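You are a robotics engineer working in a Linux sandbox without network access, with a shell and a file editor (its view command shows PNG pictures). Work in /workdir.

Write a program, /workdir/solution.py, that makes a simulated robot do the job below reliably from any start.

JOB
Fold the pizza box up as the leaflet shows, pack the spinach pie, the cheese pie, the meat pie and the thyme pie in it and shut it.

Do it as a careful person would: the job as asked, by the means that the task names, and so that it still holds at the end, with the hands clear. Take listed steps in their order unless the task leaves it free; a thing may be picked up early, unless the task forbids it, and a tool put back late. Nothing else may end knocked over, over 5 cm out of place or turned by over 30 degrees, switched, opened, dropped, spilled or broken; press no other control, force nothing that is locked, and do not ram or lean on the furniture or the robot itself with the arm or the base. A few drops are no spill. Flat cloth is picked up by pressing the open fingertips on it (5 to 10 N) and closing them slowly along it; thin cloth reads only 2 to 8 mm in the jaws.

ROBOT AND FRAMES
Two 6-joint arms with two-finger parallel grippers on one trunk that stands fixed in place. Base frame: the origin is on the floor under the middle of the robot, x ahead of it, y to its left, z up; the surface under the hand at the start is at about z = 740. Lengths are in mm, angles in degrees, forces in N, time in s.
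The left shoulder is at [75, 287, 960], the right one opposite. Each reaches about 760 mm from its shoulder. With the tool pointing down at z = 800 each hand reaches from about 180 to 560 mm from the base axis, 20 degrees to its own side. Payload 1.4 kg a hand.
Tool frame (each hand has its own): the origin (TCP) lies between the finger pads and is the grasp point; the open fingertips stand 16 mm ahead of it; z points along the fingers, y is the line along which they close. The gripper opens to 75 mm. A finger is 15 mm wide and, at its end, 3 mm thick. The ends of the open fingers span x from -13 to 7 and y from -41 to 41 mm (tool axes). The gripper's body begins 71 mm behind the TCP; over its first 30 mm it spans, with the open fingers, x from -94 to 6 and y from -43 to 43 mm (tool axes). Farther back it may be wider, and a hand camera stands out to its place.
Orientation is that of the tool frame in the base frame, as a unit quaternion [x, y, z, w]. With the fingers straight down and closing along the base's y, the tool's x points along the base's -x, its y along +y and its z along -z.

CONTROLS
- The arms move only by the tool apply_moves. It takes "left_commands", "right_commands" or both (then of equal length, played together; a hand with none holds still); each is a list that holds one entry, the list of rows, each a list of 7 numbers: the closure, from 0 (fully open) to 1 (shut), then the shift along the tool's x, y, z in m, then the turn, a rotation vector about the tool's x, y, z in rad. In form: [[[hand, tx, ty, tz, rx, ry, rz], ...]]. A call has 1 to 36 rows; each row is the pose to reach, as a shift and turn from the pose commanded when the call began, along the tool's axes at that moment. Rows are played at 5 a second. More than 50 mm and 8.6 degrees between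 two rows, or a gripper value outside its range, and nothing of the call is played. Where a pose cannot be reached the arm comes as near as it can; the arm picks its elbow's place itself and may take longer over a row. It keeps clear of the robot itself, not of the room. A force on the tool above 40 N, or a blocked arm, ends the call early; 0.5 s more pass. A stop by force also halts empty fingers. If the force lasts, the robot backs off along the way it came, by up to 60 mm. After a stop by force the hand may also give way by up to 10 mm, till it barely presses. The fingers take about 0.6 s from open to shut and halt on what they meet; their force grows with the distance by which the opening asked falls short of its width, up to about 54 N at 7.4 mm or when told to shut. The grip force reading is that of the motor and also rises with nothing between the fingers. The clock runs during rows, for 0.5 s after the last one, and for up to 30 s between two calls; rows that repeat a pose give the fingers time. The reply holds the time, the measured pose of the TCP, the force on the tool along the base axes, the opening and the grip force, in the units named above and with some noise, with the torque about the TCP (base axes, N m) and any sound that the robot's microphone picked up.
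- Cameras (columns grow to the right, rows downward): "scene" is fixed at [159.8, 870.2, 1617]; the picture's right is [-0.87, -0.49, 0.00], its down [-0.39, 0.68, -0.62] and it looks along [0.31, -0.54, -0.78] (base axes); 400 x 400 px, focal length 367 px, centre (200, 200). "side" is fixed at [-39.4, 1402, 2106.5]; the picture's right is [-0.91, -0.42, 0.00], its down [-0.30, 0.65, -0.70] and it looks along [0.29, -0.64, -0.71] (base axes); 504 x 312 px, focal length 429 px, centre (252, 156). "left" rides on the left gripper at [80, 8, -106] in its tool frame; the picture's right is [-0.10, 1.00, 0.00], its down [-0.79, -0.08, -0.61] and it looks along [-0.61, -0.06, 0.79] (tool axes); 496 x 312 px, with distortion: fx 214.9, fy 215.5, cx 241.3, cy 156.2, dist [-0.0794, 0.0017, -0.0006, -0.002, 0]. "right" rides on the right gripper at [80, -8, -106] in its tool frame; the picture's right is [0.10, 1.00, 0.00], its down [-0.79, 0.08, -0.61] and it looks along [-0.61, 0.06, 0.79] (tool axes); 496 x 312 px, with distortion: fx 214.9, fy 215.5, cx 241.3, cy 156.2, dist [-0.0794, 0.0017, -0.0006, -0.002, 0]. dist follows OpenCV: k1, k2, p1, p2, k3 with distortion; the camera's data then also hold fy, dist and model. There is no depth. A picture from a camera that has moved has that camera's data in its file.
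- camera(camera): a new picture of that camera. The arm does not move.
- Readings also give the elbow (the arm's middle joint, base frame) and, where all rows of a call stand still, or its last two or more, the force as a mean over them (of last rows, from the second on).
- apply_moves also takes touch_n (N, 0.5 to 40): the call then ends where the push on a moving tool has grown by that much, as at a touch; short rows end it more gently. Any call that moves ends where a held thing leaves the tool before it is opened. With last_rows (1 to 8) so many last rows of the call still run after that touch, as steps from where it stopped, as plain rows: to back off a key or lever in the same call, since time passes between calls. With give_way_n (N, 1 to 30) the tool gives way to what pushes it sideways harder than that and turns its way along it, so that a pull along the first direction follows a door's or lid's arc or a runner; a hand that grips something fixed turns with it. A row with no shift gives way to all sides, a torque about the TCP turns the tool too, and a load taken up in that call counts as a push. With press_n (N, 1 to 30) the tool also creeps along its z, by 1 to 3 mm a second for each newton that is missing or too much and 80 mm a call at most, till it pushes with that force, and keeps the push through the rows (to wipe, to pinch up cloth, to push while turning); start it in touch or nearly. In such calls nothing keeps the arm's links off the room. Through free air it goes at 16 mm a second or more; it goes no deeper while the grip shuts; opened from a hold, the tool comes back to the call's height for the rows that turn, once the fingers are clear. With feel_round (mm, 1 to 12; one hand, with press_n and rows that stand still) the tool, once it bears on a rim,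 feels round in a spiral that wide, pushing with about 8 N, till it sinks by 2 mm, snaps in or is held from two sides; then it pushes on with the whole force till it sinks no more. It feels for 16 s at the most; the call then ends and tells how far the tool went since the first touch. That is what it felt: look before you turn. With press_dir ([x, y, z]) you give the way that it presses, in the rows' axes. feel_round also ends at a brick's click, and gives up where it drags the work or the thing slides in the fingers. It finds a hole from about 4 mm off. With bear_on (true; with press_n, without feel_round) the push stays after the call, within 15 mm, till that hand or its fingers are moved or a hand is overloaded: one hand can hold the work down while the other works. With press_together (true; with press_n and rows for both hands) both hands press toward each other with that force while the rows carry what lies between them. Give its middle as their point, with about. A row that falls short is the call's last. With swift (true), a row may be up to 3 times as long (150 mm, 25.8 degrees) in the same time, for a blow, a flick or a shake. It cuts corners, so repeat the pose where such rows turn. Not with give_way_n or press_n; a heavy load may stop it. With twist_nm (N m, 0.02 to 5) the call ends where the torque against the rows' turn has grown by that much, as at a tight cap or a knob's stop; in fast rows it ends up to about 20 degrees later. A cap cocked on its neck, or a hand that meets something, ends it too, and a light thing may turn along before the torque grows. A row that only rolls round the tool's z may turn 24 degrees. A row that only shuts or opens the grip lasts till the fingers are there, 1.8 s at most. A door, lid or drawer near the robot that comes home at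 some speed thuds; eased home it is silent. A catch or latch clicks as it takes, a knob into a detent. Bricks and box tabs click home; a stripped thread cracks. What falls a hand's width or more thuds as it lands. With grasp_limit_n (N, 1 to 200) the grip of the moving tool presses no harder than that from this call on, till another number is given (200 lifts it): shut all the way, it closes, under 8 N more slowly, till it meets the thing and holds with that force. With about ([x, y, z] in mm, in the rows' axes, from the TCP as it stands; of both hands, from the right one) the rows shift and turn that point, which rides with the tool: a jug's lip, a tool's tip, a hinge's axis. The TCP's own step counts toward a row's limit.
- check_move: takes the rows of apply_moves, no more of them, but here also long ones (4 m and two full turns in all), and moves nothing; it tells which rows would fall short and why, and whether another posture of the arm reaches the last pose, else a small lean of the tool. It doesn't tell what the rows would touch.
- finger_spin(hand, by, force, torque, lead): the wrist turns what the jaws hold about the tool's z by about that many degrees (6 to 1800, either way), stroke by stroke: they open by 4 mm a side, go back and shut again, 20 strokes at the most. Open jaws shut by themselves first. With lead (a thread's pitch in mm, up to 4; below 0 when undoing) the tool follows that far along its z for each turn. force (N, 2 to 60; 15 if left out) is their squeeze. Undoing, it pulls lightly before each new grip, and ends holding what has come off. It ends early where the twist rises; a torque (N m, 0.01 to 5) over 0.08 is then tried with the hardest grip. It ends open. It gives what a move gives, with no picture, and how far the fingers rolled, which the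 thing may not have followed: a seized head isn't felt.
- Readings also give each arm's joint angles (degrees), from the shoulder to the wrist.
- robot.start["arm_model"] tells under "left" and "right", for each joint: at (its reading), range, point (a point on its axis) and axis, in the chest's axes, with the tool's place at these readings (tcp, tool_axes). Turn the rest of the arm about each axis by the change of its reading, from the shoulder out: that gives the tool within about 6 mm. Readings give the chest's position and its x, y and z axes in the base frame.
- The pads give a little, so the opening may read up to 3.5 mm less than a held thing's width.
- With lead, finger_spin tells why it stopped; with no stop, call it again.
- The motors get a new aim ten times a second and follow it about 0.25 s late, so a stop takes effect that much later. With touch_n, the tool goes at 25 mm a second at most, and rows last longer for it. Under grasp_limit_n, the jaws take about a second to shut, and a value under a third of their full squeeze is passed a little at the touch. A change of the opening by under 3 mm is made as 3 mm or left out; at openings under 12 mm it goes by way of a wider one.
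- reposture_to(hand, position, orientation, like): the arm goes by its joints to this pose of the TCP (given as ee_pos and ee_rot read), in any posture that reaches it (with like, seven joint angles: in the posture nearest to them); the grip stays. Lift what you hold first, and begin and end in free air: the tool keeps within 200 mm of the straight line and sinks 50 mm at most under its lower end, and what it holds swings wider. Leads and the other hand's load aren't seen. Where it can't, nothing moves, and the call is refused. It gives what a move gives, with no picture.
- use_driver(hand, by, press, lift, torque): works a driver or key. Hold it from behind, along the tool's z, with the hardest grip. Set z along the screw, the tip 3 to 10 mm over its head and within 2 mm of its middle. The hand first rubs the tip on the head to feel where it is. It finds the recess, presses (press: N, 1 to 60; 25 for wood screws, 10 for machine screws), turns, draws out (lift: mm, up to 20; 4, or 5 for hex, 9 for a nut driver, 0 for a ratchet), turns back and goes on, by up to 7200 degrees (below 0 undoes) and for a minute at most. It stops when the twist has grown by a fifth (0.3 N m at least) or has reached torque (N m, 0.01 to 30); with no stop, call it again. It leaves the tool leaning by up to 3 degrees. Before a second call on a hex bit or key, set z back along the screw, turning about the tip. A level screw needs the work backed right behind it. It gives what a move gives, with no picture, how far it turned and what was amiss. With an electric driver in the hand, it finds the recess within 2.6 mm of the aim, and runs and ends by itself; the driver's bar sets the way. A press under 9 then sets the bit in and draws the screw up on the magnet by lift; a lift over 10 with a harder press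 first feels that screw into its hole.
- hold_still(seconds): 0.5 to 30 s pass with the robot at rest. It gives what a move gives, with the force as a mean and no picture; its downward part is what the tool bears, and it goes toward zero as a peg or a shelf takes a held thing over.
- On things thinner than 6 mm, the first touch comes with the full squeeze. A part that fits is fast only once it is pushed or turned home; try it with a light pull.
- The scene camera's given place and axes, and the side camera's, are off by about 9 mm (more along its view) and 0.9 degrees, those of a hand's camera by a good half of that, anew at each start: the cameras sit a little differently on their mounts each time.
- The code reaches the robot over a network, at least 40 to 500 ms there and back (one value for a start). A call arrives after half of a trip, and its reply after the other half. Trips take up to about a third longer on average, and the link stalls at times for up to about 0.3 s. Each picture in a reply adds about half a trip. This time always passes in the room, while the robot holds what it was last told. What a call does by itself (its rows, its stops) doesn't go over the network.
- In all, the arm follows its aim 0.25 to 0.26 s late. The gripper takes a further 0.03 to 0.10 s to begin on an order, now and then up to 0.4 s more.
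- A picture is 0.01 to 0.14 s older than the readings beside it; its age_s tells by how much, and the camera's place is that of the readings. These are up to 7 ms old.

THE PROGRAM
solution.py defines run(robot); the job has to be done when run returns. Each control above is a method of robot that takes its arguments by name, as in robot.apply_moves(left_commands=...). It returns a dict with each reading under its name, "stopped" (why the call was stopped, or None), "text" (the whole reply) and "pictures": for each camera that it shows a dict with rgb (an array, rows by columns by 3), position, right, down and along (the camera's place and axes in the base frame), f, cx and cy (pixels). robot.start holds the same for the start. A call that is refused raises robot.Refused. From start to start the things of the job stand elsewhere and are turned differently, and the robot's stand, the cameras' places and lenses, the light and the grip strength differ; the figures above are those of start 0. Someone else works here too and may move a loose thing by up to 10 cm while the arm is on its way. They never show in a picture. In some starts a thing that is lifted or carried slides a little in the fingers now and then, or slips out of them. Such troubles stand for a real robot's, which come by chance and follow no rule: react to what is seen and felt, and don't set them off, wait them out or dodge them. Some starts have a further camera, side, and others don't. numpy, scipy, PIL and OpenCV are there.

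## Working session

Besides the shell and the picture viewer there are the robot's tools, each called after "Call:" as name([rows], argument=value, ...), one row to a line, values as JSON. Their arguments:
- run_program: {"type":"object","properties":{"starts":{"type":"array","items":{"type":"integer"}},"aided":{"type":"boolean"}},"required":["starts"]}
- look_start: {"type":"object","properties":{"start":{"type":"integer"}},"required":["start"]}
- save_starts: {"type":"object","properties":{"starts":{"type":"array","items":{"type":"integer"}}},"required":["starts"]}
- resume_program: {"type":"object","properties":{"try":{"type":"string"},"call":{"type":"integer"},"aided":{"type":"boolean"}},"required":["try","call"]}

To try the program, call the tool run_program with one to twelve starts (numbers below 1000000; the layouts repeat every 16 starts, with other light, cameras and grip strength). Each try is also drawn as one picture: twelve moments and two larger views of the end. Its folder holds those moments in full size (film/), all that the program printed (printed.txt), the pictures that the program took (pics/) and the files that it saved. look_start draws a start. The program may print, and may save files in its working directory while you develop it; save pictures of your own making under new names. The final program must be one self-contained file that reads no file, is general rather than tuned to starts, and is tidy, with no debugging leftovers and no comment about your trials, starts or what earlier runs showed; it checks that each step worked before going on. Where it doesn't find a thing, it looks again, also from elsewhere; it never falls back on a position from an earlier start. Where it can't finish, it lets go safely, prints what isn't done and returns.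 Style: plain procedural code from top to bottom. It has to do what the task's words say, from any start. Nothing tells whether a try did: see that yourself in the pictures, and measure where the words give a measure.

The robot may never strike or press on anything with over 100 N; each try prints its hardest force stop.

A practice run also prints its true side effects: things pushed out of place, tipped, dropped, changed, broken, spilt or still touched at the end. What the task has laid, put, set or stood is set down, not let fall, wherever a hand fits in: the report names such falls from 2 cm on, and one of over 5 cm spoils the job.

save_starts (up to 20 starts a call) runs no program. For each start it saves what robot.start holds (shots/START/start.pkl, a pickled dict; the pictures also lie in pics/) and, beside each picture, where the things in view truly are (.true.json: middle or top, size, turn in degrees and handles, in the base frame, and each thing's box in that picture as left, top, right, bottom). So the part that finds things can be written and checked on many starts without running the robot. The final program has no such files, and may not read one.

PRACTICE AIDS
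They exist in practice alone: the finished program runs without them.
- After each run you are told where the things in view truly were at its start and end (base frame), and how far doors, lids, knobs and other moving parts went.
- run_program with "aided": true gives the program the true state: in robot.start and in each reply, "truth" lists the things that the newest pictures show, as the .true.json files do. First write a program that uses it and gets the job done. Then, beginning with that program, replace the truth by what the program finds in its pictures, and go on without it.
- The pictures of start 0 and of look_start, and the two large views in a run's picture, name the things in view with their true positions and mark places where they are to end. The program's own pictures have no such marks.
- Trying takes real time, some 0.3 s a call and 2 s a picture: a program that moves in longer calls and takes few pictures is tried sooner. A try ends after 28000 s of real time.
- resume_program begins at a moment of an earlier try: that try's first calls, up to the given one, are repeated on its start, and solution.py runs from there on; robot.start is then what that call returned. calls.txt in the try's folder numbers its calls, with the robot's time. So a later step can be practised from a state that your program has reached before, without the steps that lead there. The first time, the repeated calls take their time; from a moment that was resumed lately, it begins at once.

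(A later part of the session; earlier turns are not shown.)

Call:
run_program(starts=[48,49,52,53,54,55,57,62,66,72,74,77])

```text
start 48: the program ran to its end; ended at 995 s after 724 calls; force stops 0; side effects: none; picture: runs/071_start48/film.png
truly, at the start (base frame, mm): pizza box middle [440.0, 317.0, 741.0], turned 1.0 degrees; spinach pie middle [497.0, -156.0, 754.0], turned -17.0 degrees; pizza box inside top [440.0, 318.0, 743.0], turned 1.0 degrees; cheese pie middle [600.0, -104.0, 753.0], turned 155.0 degrees; meat pie middle [568.0, -188.0, 753.0], turned -26.0 degrees; thyme pie middle [527.0, -76.0, 753.0], turned -13.0 degrees; pizza box left front ear middle [319.0, 187.0, 741.0], turned to -0.0 degrees (shut 90.0, open 0.0); pizza box inner wall middle [443.0, 129.0, 741.0], turned to 0.0 degrees (shut 90.0, open 0.0); pizza box wall top middle [443.0, 159.0, 741.0], turned to -0.0 degrees (shut 90.0, open 0.0); pizza box front wall middle [442.0, 188.0, 741.0], turned to -0.0 degrees (shut 90.0, open 0.0); pizza box left side middle [317.0, 315.0, 741.0], turned to 0.0 degrees (shut 90.0, open 0.0); red tin middle [510.0, -680.0, 760.0], turned -96.0 degrees; pizza box right front ear middle [565.0, 191.0, 741.0], turned to -0.0 degrees (shut 90.0, open 0.0); pizza box right side middle [563.0, 319.0, 741.0], turned to 0.0 degrees (shut 90.0, open 0.0); pizza box left back ear middle [315.0, 442.0, 741.0], turned to 0.0 degrees (shut 90.0, open 0.0); green tin middle [400.0, -850.0, 760.0], turned -87.0 degrees
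truly, at the end (base frame, mm): pizza box middle [401.0, 111.0, 741.0], turned 10.0 degrees; spinach pie middle [497.0, -158.0, 754.0], turned -18.0 degrees; pizza box inside top [401.0, 113.0, 743.0], turned 10.0 degrees; cheese pie middle [601.0, -109.0, 753.0], turned 154.0 degrees; meat pie middle [567.0, -192.0, 753.0], turned -27.0 degrees; thyme pie middle [529.0, -79.0, 753.0], turned -14.0 degrees; pizza box lid middle [357.0, 359.0, 741.0], turned to 0.0 degrees (shut 90.0, open 0.0); pizza box lid flap middle [336.0, 475.0, 742.0], turned to 0.0 degrees (shut 90.0, open 0.0); pizza box left lid wing middle [245.0, 342.0, 742.0], turned to 0.0 degrees (shut 90.0, open 0.0); pizza box right lid wing middle [467.0, 382.0, 742.0], turned to 0.5 degrees (shut 90.0, open 0.0); pizza box back wall middle [378.0, 237.0, 741.0], turned to -0.0 degrees (shut 90.0, open 0.0); pizza box left back ear middle [316.0, 198.0, 769.0], turned to 85.7 degrees (shut 90.0, open 0.0); pizza box right back ear middle [450.0, 222.0, 768.0], turned to 85.5 degrees (shut 90.0, open 0.0); pizza box left side middle [305.0, 94.0, 768.0], turned to 88.6 degrees (shut 90.0, open 0.0); pizza box right side middle [496.0, 128.0, 768.0], turned to 89.7 degrees (shut 90.0, open 0.0); small baking tin middle [548.0, -136.0, 746.0], turned -22.0 degrees
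truly, parts that move: pizza box left front ear turns from 90 (shut) to 0 (open) degrees: -0 at the start, -1.6 to 145.2 on the way, 89.7 at the end; pizza box inner wall turns from 90 (shut) to 0 (open) degrees: 0 at the start, 0 to 109.4 on the way, 100.4 at the end; pizza box wall top turns from 90 (shut) to 0 (open) degrees: -0 at the start, -0.3 to 96.7 on the way, 78.6 at the end; pizza box front wall turns from 90 (shut) to 0 (open) degrees: -0 at the start, -0.5 to 90.5 on the way, 89.6 at the end; pizza box left side turns from 90 (shut) to 0 (open) degrees: 0 at the start, 0 to 119.5 on the way, 88.6 at the end; pizza box right front ear turns from 90 (shut) to 0 (open) degrees: -0 at the start, -35.6 to 146 on the way, 89.6 at the end; pizza box right side turns from 90 (shut) to 0 (open) degrees: 0 at the start, 0 to 149.8 on the way, 89.7 at the end; pizza box left back ear turns from 90 (shut) to 0 (open) degrees: 0 at the start, 0 to 144.9 on the way, 85.7 at the end
0 1 2 3 F(right hand would fall short: row 13, 14,) F(right hand would fall short: row 13, 14,) F(right hand would fall short: row 11, 12,) F(right hand would fall short: row 13, 14,) 9

start 49: the program ran to its end; ended at 1545 s after 1411 calls; force stops 0; side effects: none; picture: runs/071_start49/film.png
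truly, at the start (base frame, mm): pizza box middle [502.0, 288.0, 741.0], turned 18.0 degrees; spinach pie middle [506.0, -128.0, 754.0], turned 96.0 degrees; pizza box inside top [502.0, 289.0, 743.0], turned 18.0 degrees; cheese pie middle [418.0, -53.0, 753.0], turned -92.0 degrees; meat pie middle [508.0, -49.0, 753.0], turned 87.0 degrees; thyme pie middle [421.0, -130.0, 753.0], turned 100.0 degrees; pizza box left side middle [385.0, 249.0, 741.0], turned to 0.0 degrees (shut 90.0, open 0.0); pizza box left back ear middle [345.0, 370.0, 741.0], turned to 0.0 degrees (shut 90.0, open 0.0); pizza box left front ear middle [425.0, 128.0, 741.0], turned to -0.0 degrees (shut 90.0, open 0.0); pizza box back wall middle [462.0, 409.0, 741.0], turned to -0.0 degrees (shut 90.0, open 0.0); pizza box front wall middle [542.0, 166.0, 741.0], turned to -0.0 degrees (shut 90.0, open 0.0); red tin middle [510.0, -730.0, 760.0], turned -96.0 degrees; pizza box wall top middle [552.0, 137.0, 741.0], turned to -0.0 degrees (shut 90.0, open 0.0); pizza box left lid wing middle [315.0, 494.0, 741.0], turned to 0.0 degrees (shut 90.0, open 0.0); pizza box inner wall middle [561.0, 110.0, 741.0], turned to 0.0 degrees (shut 90.0, open 0.0); pizza box lid middle [423.0, 526.0, 741.0], turned to 0.0 degrees (shut 90.0, open 0.0)
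truly, at the end (base frame, mm): pizza box middle [398.0, 138.0, 741.0], turned 6.0 degrees; spinach pie middle [423.0, 174.0, 753.0], turned -129.0 degrees; pizza box inside top [398.0, 140.0, 743.0], turned 6.0 degrees; cheese pie middle [356.0, 167.0, 752.0], turned -116.0 degrees; meat pie middle [434.0, 104.0, 752.0], turned 56.0 degrees; thyme pie middle [363.0, 95.0, 752.0], turned 105.0 degrees; pizza box back wall middle [388.0, 241.0, 768.0], turned to 87.7 degrees (shut 90.0, open 0.0); pizza box left back ear middle [321.0, 230.0, 768.0], turned to 89.5 degrees (shut 90.0, open 0.0); pizza box right back ear middle [455.0, 243.0, 768.0], turned to 89.5 degrees (shut 90.0, open 0.0); pizza box lid middle [398.0, 146.0, 792.0], turned to 93.9 degrees (shut 90.0, open 0.0); pizza box left lid wing middle [306.0, 133.0, 771.0], turned to 90.0 degrees (shut 90.0, open 0.0); pizza box left side middle [302.0, 129.0, 768.0], turned to 89.6 degrees (shut 90.0, open 0.0); pizza box right lid wing middle [489.0, 152.0, 771.0], turned to 91.0 degrees (shut 90.0, open 0.0); pizza box right side middle [494.0, 148.0, 768.0], turned to 89.7 degrees (shut 90.0, open 0.0); small baking tin middle [483.0, -89.0, 746.0], turned 92.0 degrees; pizza box wall top middle [408.0, 40.0, 795.0], turned to 81.3 degrees (shut 90.0, open 0.0)
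truly, parts that move: pizza box left side turns from 90 (shut) to 0 (open) degrees: 0 at the start, 0 to 138 on the way, 89.6 at the end; pizza box left back ear turns from 90 (shut) to 0 (open) degrees: 0 at the start, -5.3 to 144.7 on the way, 89.5 at the end; pizza box left front ear turns from 90 (shut) to 0 (open) degrees: -0 at the start, -5.1 to 145.2 on the way, 89.6 at the end; pizza box back wall turns from 90 (shut) to 0 (open) degrees: -0 at the start, -1.5 to 87.7 on the way, 87.7 at the end; pizza box front wall turns from 90 (shut) to 0 (open) degrees: -0 at the start, -0.1 to 90.5 on the way, 89.5 at the end; pizza box wall top turns from 90 (shut) to 0 (open) degrees: -0 at the start, -0.3 to 96.6 on the way, 81.3 at the end; pizza box left lid wing turns from 90 (shut) to 0 (open) degrees: 0 at the start, 0 to 159.7 on the way, 90 at the end; pizza box inner wall turns from 90 (shut) to 0 (open) degrees: 0 at the start, 0 to 111 on the way, 97.8 at the end
0 1 2 3 4 5 6 7 8 9 10

start 52: the program ran to its end; ended at 1686 s after 1213 calls; force stops 0; side effects: none; picture: runs/071_start52/film.png
truly, at the start (base frame, mm): pizza box middle [386.0, 135.0, 741.0], turned 20.0 degrees; spinach pie middle [414.0, -330.0, 754.0], turned 28.0 degrees; pizza box inside top [385.0, 137.0, 743.0], turned 20.0 degrees; cheese pie middle [451.0, -221.0, 753.0], turned -160.0 degrees; meat pie middle [487.0, -303.0, 753.0], turned 19.0 degrees; thyme pie middle [380.0, -252.0, 753.0], turned 32.0 degrees; pizza box left side middle [271.0, 92.0, 741.0], turned to 0.0 degrees (shut 90.0, open 0.0); pizza box left front ear middle [315.0, -27.0, 741.0], turned to -0.0 degrees (shut 90.0, open 0.0); pizza box front wall middle [431.0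, 15.0, 741.0], turned to -0.0 degrees (shut 90.0, open 0.0); pizza box wall top middle [441.0, -13.0, 741.0], turned to -0.0 degrees (shut 90.0, open 0.0); pizza box left back ear middle [226.0, 212.0, 741.0], turned to 0.0 degrees (shut 90.0, open 0.0); pizza box inner wall middle [451.0, -41.0, 741.0], turned to 0.0 degrees (shut 90.0, open 0.0); red tin middle [410.0, -780.0, 760.0], turned -96.0 degrees; pizza box back wall middle [341.0, 255.0, 741.0], turned to -0.0 degrees (shut 90.0, open 0.0); pizza box right side middle [502.0, 178.0, 741.0], turned to 0.0 degrees (shut 90.0, open 0.0); pizza box right front ear middle [546.0, 58.0, 741.0], turned to -0.0 degrees (shut 90.0, open 0.0)
truly, at the end (base frame, mm): pizza box middle [379.0, 129.0, 741.0], turned 9.0 degrees; pizza box inside top [379.0, 131.0, 743.0], turned 9.0 degrees; cheese pie middle [334.0, 160.0, 752.0], turned -121.0 degrees; meat pie middle [414.0, 101.0, 752.0], turned 53.0 degrees; small baking tin middle [434.0, -278.0, 746.0], turned 24.0 degrees; pizza box back wall middle [363.0, 231.0, 768.0], turned to 87.7 degrees (shut 90.0, open 0.0); pizza box right back ear middle [430.0, 238.0, 768.0], turned to 89.5 degrees (shut 90.0, open 0.0); pizza box left back ear middle [297.0, 216.0, 768.0], turned to 89.5 degrees (shut 90.0, open 0.0); pizza box lid middle [378.0, 136.0, 792.0], turned to 93.6 degrees (shut 90.0, open 0.0); pizza box right lid wing middle [470.0, 148.0, 771.0], turned to 89.9 degrees (shut 90.0, open 0.0); pizza box left lid wing middle [288.0, 118.0, 771.0], turned to 89.8 degrees (shut 90.0, open 0.0); pizza box right side middle [475.0, 145.0, 768.0], turned to 89.6 degrees (shut 90.0, open 0.0); pizza box left side middle [284.0, 114.0, 768.0], turned to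 89.6 degrees (shut 90.0, open 0.0); pizza box wall top middle [395.0, 32.0, 794.0], turned to 90.9 degrees (shut 90.0, open 0.0); pizza box lid flap middle [394.0, 40.0, 768.0], turned to 86.2 degrees (shut 90.0, open 0.0); pizza box inner wall middle [395.0, 36.0, 768.0], turned to 88.3 degrees (shut 90.0, open 0.0)
truly, parts that move: pizza box left side turns from 90 (shut) to 0 (open) degrees: 0 at the start, 0 to 140.1 on the way, 89.6 at the end; pizza box left front ear turns from 90 (shut) to 0 (open) degrees: -0 at the start, -8.4 to 145.8 on the way, 89.6 at the end; pizza box front wall turns from 90 (shut) to 0 (open) degrees: -0 at the start, -0.4 to 90.5 on the way, 89.5 at the end; pizza box wall top turns from 90 (shut) to 0 (open) degrees: -0 at the start, -0.3 to 97.9 on the way, 90.9 at the end; pizza box left back ear turns from 90 (shut) to 0 (open) degrees: 0 at the start, -8.7 to 144.6 on the way, 89.5 at the end; pizza box inner wall turns from 90 (shut) to 0 (open) degrees: 0 at the start, 0 to 110.4 on the way, 88.3 at the end; pizza box back wall turns from 90 (shut) to 0 (open) degrees: -0 at the start, -1 to 87.7 on the way, 87.7 at the end; pizza box right side turns from 90 (shut) to 0 (open) degrees: 0 at the start, 0 to 150 on the way, 89.6 at the end
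0 1 2 3 F(the right hand does not find the box und) 4 5 6 7 8 9 10

start 53: the program ran to its end; ended at 1466 s after 1254 calls; force stops 0; side effects: none; picture: runs/071_start53/film.png
truly, at the start (base frame, mm): pizza box middle [290.0, 153.0, 741.0], turned 6.0 degrees; spinach pie middle [331.0, -185.0, 754.0], turned -139.0 degrees; pizza box inside top [290.0, 154.0, 743.0], turned 6.0 degrees; cheese pie middle [319.0, -300.0, 753.0], turned 33.0 degrees; meat pie middle [265.0, -228.0, 753.0], turned -148.0 degrees; thyme pie middle [382.0, -253.0, 753.0], turned -135.0 degrees; pizza box front wall middle [303.0, 25.0, 741.0], turned to -0.0 degrees (shut 90.0, open 0.0); pizza box wall top middle [306.0, -5.0, 741.0], turned to -0.0 degrees (shut 90.0, open 0.0); pizza box inner wall middle [309.0, -34.0, 741.0], turned to 0.0 degrees (shut 90.0, open 0.0); pizza box left front ear middle [181.0, 13.0, 741.0], turned to -0.0 degrees (shut 90.0, open 0.0); pizza box right front ear middle [426.0, 38.0, 741.0], turned to -0.0 degrees (shut 90.0, open 0.0); pizza box left side middle [168.0, 140.0, 741.0], turned to 0.0 degrees (shut 90.0, open 0.0); small baking tin middle [323.0, -241.0, 746.0], turned -143.0 degrees; pizza box right side middle [413.0, 165.0, 741.0], turned to 0.0 degrees (shut 90.0, open 0.0); pizza box back wall middle [278.0, 280.0, 741.0], turned to -0.0 degrees (shut 90.0, open 0.0); pizza box left back ear middle [155.0, 267.0, 741.0], turned to 0.0 degrees (shut 90.0, open 0.0)
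truly, at the end (base frame, mm): pizza box middle [378.0, 124.0, 741.0], turned 6.0 degrees; spinach pie middle [405.0, 163.0, 753.0], turned -130.0 degrees; pizza box inside top [378.0, 125.0, 743.0], turned 6.0 degrees; cheese pie middle [332.0, 158.0, 752.0], turned 83.0 degrees; meat pie middle [412.0, 90.0, 752.0], turned -40.0 degrees; thyme pie middle [340.0, 81.0, 752.0], turned -85.0 degrees; small baking tin middle [322.0, -241.0, 746.0], turned -144.0 degrees; pizza box back wall middle [368.0, 226.0, 768.0], turned to 87.7 degrees (shut 90.0, open 0.0); pizza box right back ear middle [436.0, 228.0, 768.0], turned to 89.5 degrees (shut 90.0, open 0.0); pizza box lid middle [378.0, 131.0, 791.0], turned to 94.1 degrees (shut 90.0, open 0.0); pizza box left lid wing middle [286.0, 119.0, 770.0], turned to 89.3 degrees (shut 90.0, open 0.0); pizza box left side middle [282.0, 114.0, 768.0], turned to 89.7 degrees (shut 90.0, open 0.0); pizza box right lid wing middle [470.0, 137.0, 770.0], turned to 89.7 degrees (shut 90.0, open 0.0); pizza box right side middle [475.0, 133.0, 768.0], turned to 89.6 degrees (shut 90.0, open 0.0); pizza box wall top middle [388.0, 26.0, 795.0], turned to 82.2 degrees (shut 90.0, open 0.0); pizza box lid flap middle [387.0, 34.0, 766.0], turned to 85.7 degrees (shut 90.0, open 0.0)
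truly, parts that move: pizza box front wall turns from 90 (shut) to 0 (open) degrees: -0 at the start, -0.7 to 90.5 on the way, 89.5 at the end; pizza box wall top turns from 90 (shut) to 0 (open) degrees: -0 at the start, -0.3 to 97.3 on the way, 82.2 at the end; pizza box inner wall turns from 90 (shut) to 0 (open) degrees: 0 at the start, 0 to 100.2 on the way, 96.9 at the end; pizza box left front ear turns from 90 (shut) to 0 (open) degrees: -0 at the start, -10.3 to 144.8 on the way, 89.6 at the end; pizza box right front ear turns from 90 (shut) to 0 (open) degrees: -0 at the start, -36.7 to 145.4 on the way, 89.6 at the end; pizza box left side turns from 90 (shut) to 0 (open) degrees: 0 at the start, 0 to 141 on the way, 89.7 at the end; pizza box right side turns from 90 (shut) to 0 (open) degrees: 0 at the start, 0 to 150.1 on the way, 89.6 at the end; pizza box back wall turns from 90 (shut) to 0 (open) degrees: -0 at the start, -0.6 to 87.7 on the way, 87.7 at the end
0 1 2 3 4 F(left hand would fall short: row 6, 7, 8,) F(left hand would fall short: row 5, 6, 7 ) 5 6 7 8 9 10

start 54: the program ran to its end; ended at 1613 s after 1239 calls; force stops 1, the hardest at 40 N; side effects: none; picture: runs/071_start54/film.png
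truly, at the start (base frame, mm): pizza box middle [338.0, 367.0, 741.0], turned 17.0 degrees; spinach pie middle [380.0, -98.0, 754.0], turned 47.0 degrees; pizza box inside top [338.0, 368.0, 743.0], turned 17.0 degrees; cheese pie middle [380.0, 18.0, 753.0], turned -141.0 degrees; meat pie middle [441.0, -48.0, 753.0], turned 38.0 degrees; thyme pie middle [323.0, -35.0, 753.0], turned 51.0 degrees; pizza box left front ear middle [258.0, 209.0, 741.0], turned to -0.0 degrees (shut 90.0, open 0.0); pizza box front wall middle [376.0, 244.0, 741.0], turned to -0.0 degrees (shut 90.0, open 0.0); pizza box wall top middle [385.0, 215.0, 741.0], turned to -0.0 degrees (shut 90.0, open 0.0); pizza box inner wall middle [393.0, 187.0, 741.0], turned to -0.0 degrees (shut 90.0, open 0.0); pizza box left side middle [221.0, 331.0, 741.0], turned to 0.0 degrees (shut 90.0, open 0.0); red tin middle [410.0, -680.0, 760.0], turned -96.0 degrees; pizza box right front ear middle [493.0, 281.0, 741.0], turned to -0.0 degrees (shut 90.0, open 0.0); pizza box right side middle [456.0, 403.0, 741.0], turned to 0.0 degrees (shut 90.0, open 0.0); pizza box left back ear middle [184.0, 453.0, 741.0], turned to 0.0 degrees (shut 90.0, open 0.0); pizza box back wall middle [301.0, 489.0, 741.0], turned to -0.0 degrees (shut 90.0, open 0.0)
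truly, at the end (base frame, mm): pizza box middle [377.0, 223.0, 741.0], turned 9.0 degrees; spinach pie middle [398.0, 256.0, 753.0], turned 59.0 degrees; pizza box inside top [377.0, 225.0, 743.0], turned 9.0 degrees; cheese pie middle [343.0, 179.0, 752.0], turned -101.0 degrees; meat pie middle [320.0, 235.0, 752.0], turned -20.0 degrees; thyme pie middle [432.0, 179.0, 752.0], turned 135.0 degrees; pizza box back wall middle [360.0, 325.0, 768.0], turned to 87.7 degrees (shut 90.0, open 0.0); pizza box left back ear middle [295.0, 309.0, 768.0], turned to 89.5 degrees (shut 90.0, open 0.0); pizza box right back ear middle [428.0, 331.0, 768.0], turned to 89.5 degrees (shut 90.0, open 0.0); pizza box lid middle [376.0, 230.0, 793.0], turned to 93.3 degrees (shut 90.0, open 0.0); pizza box right lid wing middle [467.0, 242.0, 772.0], turned to 90.7 degrees (shut 90.0, open 0.0); pizza box left lid wing middle [286.0, 212.0, 772.0], turned to 90.2 degrees (shut 90.0, open 0.0); pizza box left side middle [282.0, 207.0, 768.0], turned to 89.6 degrees (shut 90.0, open 0.0); pizza box right side middle [473.0, 239.0, 768.0], turned to 89.6 degrees (shut 90.0, open 0.0); pizza box wall top middle [393.0, 126.0, 795.0], turned to 83.1 degrees (shut 90.0, open 0.0); pizza box lid flap middle [392.0, 134.0, 769.0], turned to 86.5 degrees (shut 90.0, open 0.0)
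truly, parts that move: pizza box left front ear turns from 90 (shut) to 0 (open) degrees: -0 at the start, -6.1 to 145.1 on the way, 89.6 at the end; pizza box front wall turns from 90 (shut) to 0 (open) degrees: -0 at the start, -0.6 to 90.6 on the way, 89.5 at the end; pizza box wall top turns from 90 (shut) to 0 (open) degrees: -0 at the start, -0.2 to 96.8 on the way, 83.1 at the end; pizza box inner wall turns from 90 (shut) to 0 (open) degrees: -0 at the start, -0 to 109.2 on the way, 96.1 at the end; pizza box left side turns from 90 (shut) to 0 (open) degrees: 0 at the start, 0 to 138.6 on the way, 89.6 at the end; pizza box right front ear turns from 90 (shut) to 0 (open) degrees: -0 at the start, -9.9 to 145.3 on the way, 89.6 at the end; pizza box right side turns from 90 (shut) to 0 (open) degrees: 0 at the start, 0 to 140.9 on the way, 89.6 at the end; pizza box left back ear turns from 90 (shut) to 0 (open) degrees: 0 at the start, -6.3 to 144.8 on the way, 89.5 at the end
0 1 2 3 4 5 6 7 8 9 10

start 55: the program ran to its end; ended at 1434 s after 1269 calls; force stops 1, the hardest at 40 N; side effects: none; picture: runs/071_start55/film.png
truly, at the start (base frame, mm): pizza box middle [378.0, 158.0, 741.0], turned -20.0 degrees; spinach pie middle [419.0, -172.0, 754.0], turned -114.0 degrees; pizza box inside top [378.0, 160.0, 743.0], turned -20.0 degrees; cheese pie middle [457.0, -281.0, 753.0], turned 58.0 degrees; meat pie middle [377.0, -238.0, 753.0], turned -123.0 degrees; thyme pie middle [494.0, -212.0, 753.0], turned -110.0 degrees; pizza box left front ear middle [219.0, 79.0, 741.0], turned to -0.0 degrees (shut 90.0, open 0.0); pizza box front wall middle [335.0, 37.0, 741.0], turned to -0.0 degrees (shut 90.0, open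 0.0); pizza box wall top middle [325.0, 9.0, 741.0], turned to -0.0 degrees (shut 90.0, open 0.0); pizza box inner wall middle [315.0, -19.0, 741.0], turned to 0.0 degrees (shut 90.0, open 0.0); small baking tin middle [436.0, -225.0, 746.0], turned -118.0 degrees; pizza box left side middle [262.0, 199.0, 741.0], turned to 0.0 degrees (shut 90.0, open 0.0); pizza box right front ear middle [451.0, -4.0, 741.0], turned to -0.0 degrees (shut 90.0, open 0.0); pizza box right side middle [494.0, 117.0, 741.0], turned to 0.0 degrees (shut 90.0, open 0.0); pizza box left back ear middle [305.0, 319.0, 741.0], turned to 0.0 degrees (shut 90.0, open 0.0); pizza box back wall middle [421.0, 279.0, 741.0], turned to -0.0 degrees (shut 90.0, open 0.0)
truly, at the end (base frame, mm): pizza box middle [378.0, 124.0, 741.0], turned 8.0 degrees; spinach pie middle [406.0, 161.0, 753.0], turned -127.0 degrees; pizza box inside top [378.0, 125.0, 743.0], turned 8.0 degrees; meat pie middle [414.0, 88.0, 752.0], turned -40.0 degrees; pizza box back wall middle [364.0, 225.0, 768.0], turned to 87.7 degrees (shut 90.0, open 0.0); small baking tin middle [436.0, -225.0, 746.0], turned -118.0 degrees; pizza box left back ear middle [298.0, 212.0, 768.0], turned to 89.5 degrees (shut 90.0, open 0.0); pizza box lid middle [377.0, 131.0, 792.0], turned to 93.6 degrees (shut 90.0, open 0.0); pizza box right lid wing middle [469.0, 141.0, 771.0], turned to 91.3 degrees (shut 90.0, open 0.0); pizza box left lid wing middle [286.0, 115.0, 771.0], turned to 88.7 degrees (shut 90.0, open 0.0); pizza box right side middle [474.0, 137.0, 768.0], turned to 89.6 degrees (shut 90.0, open 0.0); pizza box left side middle [283.0, 110.0, 768.0], turned to 89.6 degrees (shut 90.0, open 0.0); pizza box wall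 top middle [392.0, 26.0, 795.0], turned to 89.5 degrees (shut 90.0, open 0.0); pizza box lid flap middle [391.0, 34.0, 768.0], turned to 86.2 degrees (shut 90.0, open 0.0); pizza box inner wall middle [392.0, 30.0, 768.0], turned to 89.8 degrees (shut 90.0, open 0.0); pizza box left front ear middle [326.0, 17.0, 768.0], turned to 89.6 degrees (shut 90.0, open 0.0)
truly, parts that move: pizza box left front ear turns from 90 (shut) to 0 (open) degrees: -0 at the start, -10.1 to 144.9 on the way, 89.6 at the end; pizza box front wall turns from 90 (shut) to 0 (open) degrees: -0 at the start, -0.7 to 90.6 on the way, 89.5 at the end; pizza box wall top turns from 90 (shut) to 0 (open) degrees: -0 at the start, -0.3 to 96.4 on the way, 89.5 at the end; pizza box inner wall turns from 90 (shut) to 0 (open) degrees: 0 at the start, 0 to 110.1 on the way, 89.8 at the end; pizza box left side turns from 90 (shut) to 0 (open) degrees: 0 at the start, 0 to 140.9 on the way, 89.6 at the end; pizza box right front ear turns from 90 (shut) to 0 (open) degrees: -0 at the start, -5.3 to 145.5 on the way, 89.6 at the end; pizza box right side turns from 90 (shut) to 0 (open) degrees: 0 at the start, 0 to 138.2 on the way, 89.6 at the end; pizza box left back ear turns from 90 (shut) to 0 (open) degrees: 0 at the start, -10.4 to 144.8 on the way, 89.5 at the end
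0 1 2 3 F(the right hand does not find the box und) 4 5 6 7 8 9 10

start 57: the program ran to its end; ended at 1600 s after 1150 calls; force stops 0; side effects: none; picture: runs/071_start57/film.png
truly, at the start (base frame, mm): pizza box middle [359.0, 180.0, 741.0], turned 1.0 degrees; spinach pie middle [542.0, -238.0, 754.0], turned 141.0 degrees; pizza box inside top [359.0, 182.0, 743.0], turned 1.0 degrees; cheese pie middle [427.0, -247.0, 753.0], turned -47.0 degrees; meat pie middle [489.0, -181.0, 753.0], turned 132.0 degrees; thyme pie middle [484.0, -300.0, 753.0], turned 145.0 degrees; pizza box left front ear middle [237.0, 51.0, 741.0], turned to -0.0 degrees (shut 90.0, open 0.0); pizza box front wall middle [360.0, 52.0, 741.0], turned to -0.0 degrees (shut 90.0, open 0.0); pizza box wall top middle [361.0, 22.0, 741.0], turned to -0.0 degrees (shut 90.0, open 0.0); pizza box inner wall middle [361.0, -7.0, 741.0], turned to 0.0 degrees (shut 90.0, open 0.0); pizza box left side middle [236.0, 179.0, 741.0], turned to 0.0 degrees (shut 90.0, open 0.0); small baking tin middle [486.0, -241.0, 746.0], turned 137.0 degrees; pizza box right front ear middle [483.0, 54.0, 741.0], turned to -0.0 degrees (shut 90.0, open 0.0); pizza box right side middle [482.0, 181.0, 741.0], turned to 0.0 degrees (shut 90.0, open 0.0); pizza box left back ear middle [235.0, 307.0, 741.0], turned to 0.0 degrees (shut 90.0, open 0.0); pizza box back wall middle [358.0, 308.0, 741.0], turned to -0.0 degrees (shut 90.0, open 0.0)
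truly, at the end (base frame, mm): pizza box middle [375.0, 119.0, 741.0], turned 7.0 degrees; spinach pie middle [406.0, 153.0, 753.0], turned 172.0 degrees; pizza box inside top [375.0, 121.0, 743.0], turned 7.0 degrees; cheese pie middle [331.0, 150.0, 752.0], turned 5.0 degrees; meat pie middle [412.0, 88.0, 752.0], turned -128.0 degrees; thyme pie middle [340.0, 79.0, 752.0], turned -163.0 degrees; pizza box back wall middle [362.0, 221.0, 768.0], turned to 87.6 degrees (shut 90.0, open 0.0); pizza box left back ear middle [296.0, 208.0, 768.0], turned to 89.5 degrees (shut 90.0, open 0.0); pizza box right back ear middle [430.0, 226.0, 768.0], turned to 89.5 degrees (shut 90.0, open 0.0); small baking tin middle [486.0, -241.0, 746.0], turned 137.0 degrees; pizza box lid middle [374.0, 126.0, 795.0], turned to 92.3 degrees (shut 90.0, open 0.0); pizza box left lid wing middle [284.0, 111.0, 774.0], turned to 89.8 degrees (shut 90.0, open 0.0); pizza box right lid wing middle [467.0, 135.0, 774.0], turned to 88.1 degrees (shut 90.0, open 0.0); pizza box left side middle [279.0, 107.0, 768.0], turned to 89.6 degrees (shut 90.0, open 0.0); pizza box right side middle [471.0, 132.0, 768.0], turned to 89.6 degrees (shut 90.0, open 0.0); pizza box wall top middle [388.0, 22.0, 795.0], turned to 82.3 degrees (shut 90.0, open 0.0)
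truly, parts that move: pizza box left front ear turns from 90 (shut) to 0 (open) degrees: -0 at the start, -6 to 145.1 on the way, 89.6 at the end; pizza box front wall turns from 90 (shut) to 0 (open) degrees: -0 at the start, -0.4 to 90.5 on the way, 89.5 at the end; pizza box wall top turns from 90 (shut) to 0 (open) degrees: -0 at the start, -0.3 to 96.6 on the way, 82.3 at the end; pizza box inner wall turns from 90 (shut) to 0 (open) degrees: 0 at the start, 0 to 100.4 on the way, 96.8 at the end; pizza box left side turns from 90 (shut) to 0 (open) degrees: 0 at the start, 0 to 138.6 on the way, 89.6 at the end; pizza box right front ear turns from 90 (shut) to 0 (open) degrees: -0 at the start, -31.9 to 145.8 on the way, 89.6 at the end; pizza box right side turns from 90 (shut) to 0 (open) degrees: 0 at the start, 0 to 149 on the way, 89.6 at the end; pizza box left back ear turns from 90 (shut) to 0 (open) degrees: 0 at the start, -6.1 to 145 on the way, 89.5 at the end
0 1 2 3 4 5 6 7 8 9 10

start 62: the program ran to its end; ended at 1393 s after 1271 calls; force stops 1, the hardest at 40 N; side effects: none; picture: runs/071_start62/film.png
truly, at the start (base frame, mm): pizza box middle [477.0, 48.0, 741.0], turned 11.0 degrees; spinach pie middle [433.0, -307.0, 754.0], turned -36.0 degrees; pizza box inside top [477.0, 49.0, 743.0], turned 11.0 degrees; cheese pie middle [547.0, -293.0, 753.0], turned 136.0 degrees; meat pie middle [489.0, -361.0, 753.0], turned -45.0 degrees; thyme pie middle [488.0, -242.0, 753.0], turned -32.0 degrees; pizza box left side middle [356.0, 25.0, 741.0], turned to 0.0 degrees (shut 90.0, open 0.0); pizza box left front ear middle [380.0, -100.0, 741.0], turned to -0.0 degrees (shut 90.0, open 0.0); small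 baking tin middle [488.0, -302.0, 746.0], turned -40.0 degrees; pizza box left back ear middle [333.0, 150.0, 741.0], turned to 0.0 degrees (shut 90.0, open 0.0); pizza box front wall middle [501.0, -78.0, 741.0], turned to -0.0 degrees (shut 90.0, open 0.0); pizza box inner wall middle [512.0, -137.0, 741.0], turned to 0.0 degrees (shut 90.0, open 0.0); pizza box wall top middle [506.0, -108.0, 741.0], turned to -0.0 degrees (shut 90.0, open 0.0); pizza box back wall middle [453.0, 174.0, 741.0], turned to -0.0 degrees (shut 90.0, open 0.0); pizza box left lid wing middle [319.0, 277.0, 741.0], turned to 0.0 degrees (shut 90.0, open 0.0); pizza box right side middle [598.0, 70.0, 741.0], turned to 0.0 degrees (shut 90.0, open 0.0)
truly, at the end (base frame, mm): pizza box middle [389.0, 117.0, 741.0], turned 8.0 degrees; spinach pie middle [413.0, 156.0, 753.0], turned 52.0 degrees; pizza box inside top [389.0, 119.0, 743.0], turned 8.0 degrees; cheese pie middle [344.0, 148.0, 752.0], turned -171.0 degrees; meat pie middle [424.0, 85.0, 752.0], turned -38.0 degrees; thyme pie middle [353.0, 76.0, 752.0], turned 20.0 degrees; small baking tin middle [489.0, -302.0, 746.0], turned -40.0 degrees; pizza box back wall middle [376.0, 219.0, 768.0], turned to 87.7 degrees (shut 90.0, open 0.0); pizza box right back ear middle [443.0, 224.0, 768.0], turned to 89.5 degrees (shut 90.0, open 0.0); pizza box left back ear middle [309.0, 205.0, 768.0], turned to 89.5 degrees (shut 90.0, open 0.0); pizza box lid middle [388.0, 124.0, 792.0], turned to 93.7 degrees (shut 90.0, open 0.0); pizza box right lid wing middle [481.0, 134.0, 771.0], turned to 88.1 degrees (shut 90.0, open 0.0); pizza box left lid wing middle [298.0, 109.0, 771.0], turned to 89.7 degrees (shut 90.0, open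 0.0); pizza box right side middle [485.0, 130.0, 768.0], turned to 89.6 degrees (shut 90.0, open 0.0); pizza box left side middle [294.0, 104.0, 768.0], turned to 89.6 degrees (shut 90.0, open 0.0); pizza box wall top middle [403.0, 19.0, 795.0], turned to 89.5 degrees (shut 90.0, open 0.0)
truly, parts that move: pizza box left side turns from 90 (shut) to 0 (open) degrees: 0 at the start, 0 to 138.9 on the way, 89.6 at the end; pizza box left front ear turns from 90 (shut) to 0 (open) degrees: -0 at the start, -6.6 to 145.5 on the way, 89.6 at the end; pizza box left back ear turns from 90 (shut) to 0 (open) degrees: 0 at the start, -6.7 to 144.8 on the way, 89.5 at the end; pizza box front wall turns from 90 (shut) to 0 (open) degrees: -0 at the start, -0.4 to 90.5 on the way, 89.5 at the end; pizza box inner wall turns from 90 (shut) to 0 (open) degrees: 0 at the start, 0 to 109.6 on the way, 89.7 at the end; pizza box wall top turns from 90 (shut) to 0 (open) degrees: -0 at the start, -0.3 to 97 on the way, 89.5 at the end; pizza box back wall turns from 90 (shut) to 0 (open) degrees: -0 at the start, -1 to 87.7 on the way, 87.7 at the end; pizza box left lid wing turns from 90 (shut) to 0 (open) degrees: 0 at the start, 0 to 159.5 on the way, 89.7 at the end
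0 1 2 3 4 5 6 7 8 9 10

start 66: the program ran to its end; ended at 1566 s after 1333 calls; force stops 0; side effects: none; picture: runs/071_start66/film.png
truly, at the start (base frame, mm): pizza box middle [499.0, 130.0, 741.0], turned 15.0 degrees; spinach pie middle [522.0, -225.0, 754.0], turned 98.0 degrees; pizza box inside top [499.0, 132.0, 743.0], turned 15.0 degrees; cheese pie middle [433.0, -152.0, 753.0], turned -90.0 degrees; meat pie middle [523.0, -146.0, 753.0], turned 89.0 degrees; thyme pie middle [438.0, -230.0, 753.0], turned 102.0 degrees; pizza box left side middle [380.0, 98.0, 741.0], turned to 0.0 degrees (shut 90.0, open 0.0); small baking tin middle [480.0, -188.0, 746.0], turned 94.0 degrees; pizza box left front ear middle [414.0, -25.0, 741.0], turned to -0.0 degrees (shut 90.0, open 0.0); pizza box left back ear middle [347.0, 221.0, 741.0], turned to 0.0 degrees (shut 90.0, open 0.0); pizza box inner wall middle [549.0, -51.0, 741.0], turned to 0.0 degrees (shut 90.0, open 0.0); pizza box wall top middle [541.0, -22.0, 741.0], turned to -0.0 degrees (shut 90.0, open 0.0); pizza box front wall middle [533.0, 6.0, 741.0], turned to -0.0 degrees (shut 90.0, open 0.0); pizza box back wall middle [466.0, 254.0, 741.0], turned to -0.0 degrees (shut 90.0, open 0.0); pizza box left lid wing middle [323.0, 346.0, 741.0], turned to 0.0 degrees (shut 90.0, open 0.0); pizza box lid middle [433.0, 373.0, 741.0], turned to 0.0 degrees (shut 90.0, open 0.0)
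truly, at the end (base frame, mm): pizza box middle [382.0, 116.0, 741.0], turned 7.0 degrees; spinach pie middle [410.0, 156.0, 753.0], turned -130.0 degrees; pizza box inside top [381.0, 118.0, 743.0], turned 7.0 degrees; cheese pie middle [338.0, 145.0, 752.0], turned -69.0 degrees; meat pie middle [418.0, 84.0, 752.0], turned 142.0 degrees; thyme pie middle [346.0, 72.0, 752.0], turned 154.0 degrees; pizza box back wall middle [369.0, 218.0, 768.0], turned to 87.7 degrees (shut 90.0, open 0.0); pizza box right back ear middle [436.0, 222.0, 768.0], turned to 89.5 degrees (shut 90.0, open 0.0); pizza box left back ear middle [302.0, 205.0, 768.0], turned to 89.5 degrees (shut 90.0, open 0.0); small baking tin middle [480.0, -188.0, 746.0], turned 94.0 degrees; pizza box lid middle [381.0, 123.0, 791.0], turned to 94.1 degrees (shut 90.0, open 0.0); pizza box right lid wing middle [472.0, 132.0, 770.0], turned to 90.3 degrees (shut 90.0, open 0.0); pizza box left lid wing middle [290.0, 109.0, 770.0], turned to 89.8 degrees (shut 90.0, open 0.0); pizza box right side middle [478.0, 128.0, 768.0], turned to 89.6 degrees (shut 90.0, open 0.0); pizza box left side middle [286.0, 104.0, 768.0], turned to 89.6 degrees (shut 90.0, open 0.0); pizza box wall top middle [394.0, 18.0, 795.0], turned to 84.7 degrees (shut 90.0, open 0.0)
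truly, parts that move: pizza box left side turns from 90 (shut) to 0 (open) degrees: 0 at the start, 0 to 139.5 on the way, 89.6 at the end; pizza box left front ear turns from 90 (shut) to 0 (open) degrees: -0 at the start, -7.1 to 145.2 on the way, 89.6 at the end; pizza box left back ear turns from 90 (shut) to 0 (open) degrees: 0 at the start, -7.4 to 145.1 on the way, 89.5 at the end; pizza box inner wall turns from 90 (shut) to 0 (open) degrees: 0 at the start, 0 to 110.1 on the way, 94.5 at the end; pizza box wall top turns from 90 (shut) to 0 (open) degrees: -0 at the start, -0.3 to 96.2 on the way, 84.7 at the end; pizza box front wall turns from 90 (shut) to 0 (open) degrees: -0 at the start, -0.6 to 90.5 on the way, 89.5 at the end; pizza box back wall turns from 90 (shut) to 0 (open) degrees: -0 at the start, -1.3 to 87.7 on the way, 87.7 at the end; pizza box left lid wing turns from 90 (shut) to 0 (open) degrees: 0 at the start, 0 to 160.4 on the way, 89.8 at the end
0 1 2 3 4 5 6 7 8 9 10

start 72: the program ran to its end; ended at 1743 s after 1371 calls; force stops 1, the hardest at 40 N; side effects: none; picture: runs/071_start72/film.png
truly, at the start (base frame, mm): pizza box middle [335.0, 235.0, 741.0], turned 23.0 degrees; spinach pie middle [466.0, -114.0, 754.0], turned 140.0 degrees; pizza box inside top [335.0, 236.0, 743.0], turned 23.0 degrees; cheese pie middle [351.0, -122.0, 753.0], turned -48.0 degrees; meat pie middle [413.0, -57.0, 753.0], turned 131.0 degrees; thyme pie middle [407.0, -175.0, 753.0], turned 144.0 degrees; pizza box left front ear middle [272.0, 69.0, 741.0], turned to -0.0 degrees (shut 90.0, open 0.0); pizza box front wall middle [385.0, 117.0, 741.0], turned to -0.0 degrees (shut 90.0, open 0.0); pizza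 box wall top middle [397.0, 89.0, 741.0], turned to -0.0 degrees (shut 90.0, open 0.0); small baking tin middle [410.0, -116.0, 746.0], turned 136.0 degrees; pizza box inner wall middle [408.0, 62.0, 741.0], turned to -0.0 degrees (shut 90.0, open 0.0); pizza box left side middle [222.0, 187.0, 741.0], turned to 0.0 degrees (shut 90.0, open 0.0); pizza box right front ear middle [498.0, 165.0, 741.0], turned to -0.0 degrees (shut 90.0, open 0.0); pizza box right side middle [449.0, 283.0, 741.0], turned to 0.0 degrees (shut 90.0, open 0.0); pizza box left back ear middle [172.0, 304.0, 741.0], turned to 0.0 degrees (shut 90.0, open 0.0); pizza box back wall middle [285.0, 353.0, 741.0], turned to -0.0 degrees (shut 90.0, open 0.0)
truly, at the end (base frame, mm): pizza box middle [384.0, 148.0, 741.0], turned 7.0 degrees; spinach pie middle [416.0, 182.0, 753.0], turned 174.0 degrees; pizza box inside top [384.0, 150.0, 743.0], turned 7.0 degrees; cheese pie middle [337.0, 179.0, 752.0], turned 4.0 degrees; meat pie middle [420.0, 116.0, 752.0], turned -130.0 degrees; thyme pie middle [347.0, 107.0, 752.0], turned -164.0 degrees; pizza box back wall middle [371.0, 250.0, 768.0], turned to 87.7 degrees (shut 90.0, open 0.0); pizza box left back ear middle [305.0, 237.0, 768.0], turned to 89.5 degrees (shut 90.0, open 0.0); pizza box right back ear middle [438.0, 255.0, 768.0], turned to 89.5 degrees (shut 90.0, open 0.0); pizza box lid middle [383.0, 155.0, 792.0], turned to 93.6 degrees (shut 90.0, open 0.0); pizza box left lid wing middle [292.0, 140.0, 771.0], turned to 90.0 degrees (shut 90.0, open 0.0); pizza box right lid wing middle [475.0, 164.0, 771.0], turned to 90.2 degrees (shut 90.0, open 0.0); pizza box left side middle [288.0, 136.0, 768.0], turned to 89.6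 degrees (shut 90.0, open 0.0); small baking tin middle [412.0, -117.0, 746.0], turned 136.0 degrees; pizza box right side middle [480.0, 161.0, 768.0], turned to 89.6 degrees (shut 90.0, open 0.0); red tin middle [360.0, -680.0, 760.0], turned -96.0 degrees
truly, parts that move: pizza box left front ear turns from 90 (shut) to 0 (open) degrees: -0 at the start, -10.7 to 145.1 on the way, 89.6 at the end; pizza box front wall turns from 90 (shut) to 0 (open) degrees: -0 at the start, -1.3 to 90.5 on the way, 89.5 at the end; pizza box wall top turns from 90 (shut) to 0 (open) degrees: -0 at the start, -0.3 to 96.6 on the way, 90 at the end; pizza box inner wall turns from 90 (shut) to 0 (open) degrees: -0 at the start, -0 to 108.9 on the way, 89.2 at the end; pizza box left side turns from 90 (shut) to 0 (open) degrees: 0 at the start, 0 to 141.2 on the way, 89.6 at the end; pizza box right front ear turns from 90 (shut) to 0 (open) degrees: -0 at the start, -16.8 to 145.4 on the way, 89.6 at the end; pizza box right side turns from 90 (shut) to 0 (open) degrees: 0 at the start, 0 to 145.2 on the way, 89.6 at the end; pizza box left back ear turns from 90 (shut) to 0 (open) degrees: 0 at the start, -10.9 to 145.6 on the way, 89.5 at the end
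0 1 2 3 F(the right hand does not find the box und) 4 5 6 7 8 9 10

start 74: the program ran to its end; ended at 1437 s after 1204 calls; force stops 0; side effects: none; picture: runs/071_start74/film.png
truly, at the start (base frame, mm): pizza box middle [417.0, 198.0, 741.0], turned 7.0 degrees; spinach pie middle [574.0, -129.0, 754.0], turned -25.0 degrees; pizza box inside top [416.0, 199.0, 743.0], turned 7.0 degrees; cheese pie middle [683.0, -93.0, 753.0], turned 147.0 degrees; meat pie middle [640.0, -171.0, 753.0], turned -34.0 degrees; thyme pie middle [615.0, -55.0, 753.0], turned -21.0 degrees; pizza box left side middle [294.0, 183.0, 741.0], turned to 0.0 degrees (shut 90.0, open 0.0); pizza box left front ear middle [310.0, 56.0, 741.0], turned to -0.0 degrees (shut 90.0, open 0.0); pizza box front wall middle [432.0, 70.0, 741.0], turned to -0.0 degrees (shut 90.0, open 0.0); pizza box wall top middle [436.0, 41.0, 741.0], turned to -0.0 degrees (shut 90.0, open 0.0); pizza box left back ear middle [279.0, 309.0, 741.0], turned to 0.0 degrees (shut 90.0, open 0.0); pizza box back wall middle [401.0, 325.0, 741.0], turned to -0.0 degrees (shut 90.0, open 0.0); pizza box inner wall middle [439.0, 12.0, 741.0], turned to 0.0 degrees (shut 90.0, open 0.0); pizza box right side middle [539.0, 213.0, 741.0], turned to 0.0 degrees (shut 90.0, open 0.0); pizza box right front ear middle [554.0, 86.0, 741.0], turned to -0.0 degrees (shut 90.0, open 0.0); pizza box right back ear middle [523.0, 339.0, 741.0], turned to 0.0 degrees (shut 90.0, open 0.0)
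truly, at the end (base frame, mm): pizza box middle [380.0, 123.0, 741.0], turned 8.0 degrees; spinach pie middle [406.0, 164.0, 753.0], turned 54.0 degrees; pizza box inside top [380.0, 125.0, 743.0], turned 8.0 degrees; cheese pie middle [336.0, 154.0, 752.0], turned -175.0 degrees; meat pie middle [414.0, 88.0, 752.0], turned 50.0 degrees; thyme pie middle [344.0, 80.0, 752.0], turned 18.0 degrees; pizza box back wall middle [366.0, 225.0, 768.0], turned to 87.7 degrees (shut 90.0, open 0.0); pizza box left back ear middle [300.0, 212.0, 768.0], turned to 89.5 degrees (shut 90.0, open 0.0); pizza box right back ear middle [434.0, 230.0, 768.0], turned to 89.5 degrees (shut 90.0, open 0.0); pizza box lid middle [379.0, 130.0, 793.0], turned to 93.4 degrees (shut 90.0, open 0.0); pizza box left lid wing middle [289.0, 115.0, 772.0], turned to 90.4 degrees (shut 90.0, open 0.0); pizza box right lid wing middle [472.0, 140.0, 772.0], turned to 88.1 degrees (shut 90.0, open 0.0); pizza box left side middle [284.0, 110.0, 768.0], turned to 89.6 degrees (shut 90.0, open 0.0); pizza box right side middle [476.0, 136.0, 768.0], turned to 89.6 degrees (shut 90.0, open 0.0); red tin middle [460.0, -680.0, 760.0], turned -96.0 degrees; pizza box wall top middle [393.0, 26.0, 795.0], turned to 89.2 degrees (shut 90.0, open 0.0)
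truly, parts that move: pizza box left side turns from 90 (shut) to 0 (open) degrees: 0 at the start, 0 to 138.5 on the way, 89.6 at the end; pizza box left front ear turns from 90 (shut) to 0 (open) degrees: -0 at the start, -5.8 to 145.2 on the way, 89.6 at the end; pizza box front wall turns from 90 (shut) to 0 (open) degrees: -0 at the start, -0.6 to 90.5 on the way, 89.5 at the end; pizza box wall top turns from 90 (shut) to 0 (open) degrees: -0 at the start, -0.3 to 96.7 on the way, 89.2 at the end; pizza box left back ear turns from 90 (shut) to 0 (open) degrees: 0 at the start, -6 to 145.1 on the way, 89.5 at the end; pizza box back wall turns from 90 (shut) to 0 (open) degrees: -0 at the start, -1.1 to 87.7 on the way, 87.7 at the end; pizza box inner wall turns from 90 (shut) to 0 (open) degrees: 0 at the start, 0 to 109.4 on the way, 90 at the end; pizza box right side turns from 90 (shut) to 0 (open) degrees: 0 at the start, 0 to 144.4 on the way, 89.6 at the end
0 1 2 3 4 5 6 7 8 9 10

start 77: the program ran to its end; ended at 1475 s after 1316 calls; force stops 0; side effects: none; picture: runs/071_start77/film.png
truly, at the start (base frame, mm): pizza box middle [506.0, 153.0, 741.0], turned 3.0 degrees; spinach pie middle [376.0, -278.0, 754.0], turned -66.0 degrees; pizza box inside top [506.0, 155.0, 743.0], turned 3.0 degrees; cheese pie middle [482.0, -323.0, 753.0], turned 106.0 degrees; meat pie middle [398.0, -353.0, 753.0], turned -75.0 degrees; thyme pie middle [456.0, -249.0, 753.0], turned -62.0 degrees; pizza box left front ear middle [391.0, 19.0, 741.0], turned to -0.0 degrees (shut 90.0, open 0.0); small baking tin middle [427.0, -301.0, 746.0], turned -70.0 degrees; pizza box left side middle [383.0, 146.0, 741.0], turned to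 0.0 degrees (shut 90.0, open 0.0); pizza box front wall middle [513.0, 25.0, 741.0], turned to -0.0 degrees (shut 90.0, open 0.0); pizza box wall top middle [515.0, -5.0, 741.0], turned to -0.0 degrees (shut 90.0, open 0.0); pizza box inner wall middle [517.0, -34.0, 741.0], turned to 0.0 degrees (shut 90.0, open 0.0); pizza box left back ear middle [376.0, 273.0, 741.0], turned to 0.0 degrees (shut 90.0, open 0.0); pizza box back wall middle [498.0, 281.0, 741.0], turned to -0.0 degrees (shut 90.0, open 0.0); pizza box right front ear middle [636.0, 33.0, 741.0], turned to -0.0 degrees (shut 90.0, open 0.0); pizza box right side middle [629.0, 160.0, 741.0], turned to 0.0 degrees (shut 90.0, open 0.0)
truly, at the end (base frame, mm): pizza box middle [395.0, 118.0, 741.0], turned 11.0 degrees; spinach pie middle [415.0, 156.0, 753.0], turned 56.0 degrees; pizza box inside top [395.0, 120.0, 743.0], turned 11.0 degrees; small baking tin middle [427.0, -301.0, 746.0], turned -70.0 degrees; pizza box back wall middle [377.0, 219.0, 768.0], turned to 87.7 degrees (shut 90.0, open 0.0); pizza box right back ear middle [444.0, 228.0, 768.0], turned to 89.5 degrees (shut 90.0, open 0.0); pizza box left back ear middle [311.0, 203.0, 768.0], turned to 89.5 degrees (shut 90.0, open 0.0); pizza box lid middle [394.0, 125.0, 792.0], turned to 93.9 degrees (shut 90.0, open 0.0); pizza box right lid wing middle [485.0, 139.0, 771.0], turned to 88.9 degrees (shut 90.0, open 0.0); pizza box right side middle [490.0, 136.0, 768.0], turned to 89.6 degrees (shut 90.0, open 0.0); pizza box left lid wing middle [304.0, 105.0, 771.0], turned to 89.1 degrees (shut 90.0, open 0.0); pizza box left side middle [300.0, 101.0, 768.0], turned to 89.6 degrees (shut 90.0, open 0.0); pizza box wall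 top middle [413.0, 22.0, 795.0], turned to 82.5 degrees (shut 90.0, open 0.0); pizza box lid flap middle [412.0, 30.0, 767.0], turned to 85.9 degrees (shut 90.0, open 0.0); pizza box left front ear middle [347.0, 9.0, 768.0], turned to 89.6 degrees (shut 90.0, open 0.0); pizza box inner wall middle [413.0, 25.0, 769.0], turned to 96.6 degrees (shut 90.0, open 0.0)
truly, parts that move: pizza box left front ear turns from 90 (shut) to 0 (open) degrees: -0 at the start, -6.5 to 145.1 on the way, 89.6 at the end; pizza box left side turns from 90 (shut) to 0 (open) degrees: 0 at the start, 0 to 138.8 on the way, 89.6 at the end; pizza box front wall turns from 90 (shut) to 0 (open) degrees: -0 at the start, -0.7 to 90.5 on the way, 89.5 at the end; pizza box wall top turns from 90 (shut) to 0 (open) degrees: -0 at the start, -0.3 to 96.8 on the way, 82.5 at the end; pizza box inner wall turns from 90 (shut) to 0 (open) degrees: 0 at the start, 0 to 110.5 on the way, 96.6 at the end; pizza box left back ear turns from 90 (shut) to 0 (open) degrees: 0 at the start, -6.6 to 145 on the way, 89.5 at the end; pizza box back wall turns from 90 (shut) to 0 (open) degrees: -0 at the start, -1 to 87.7 on the way, 87.7 at the end; pizza box right front ear turns from 90 (shut) to 0 (open) degrees: -0 at the start, -28.9 to 145.4 on the way, 89.6 at the end
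0 1 2 3 4 5 6 7 8 9 10
```

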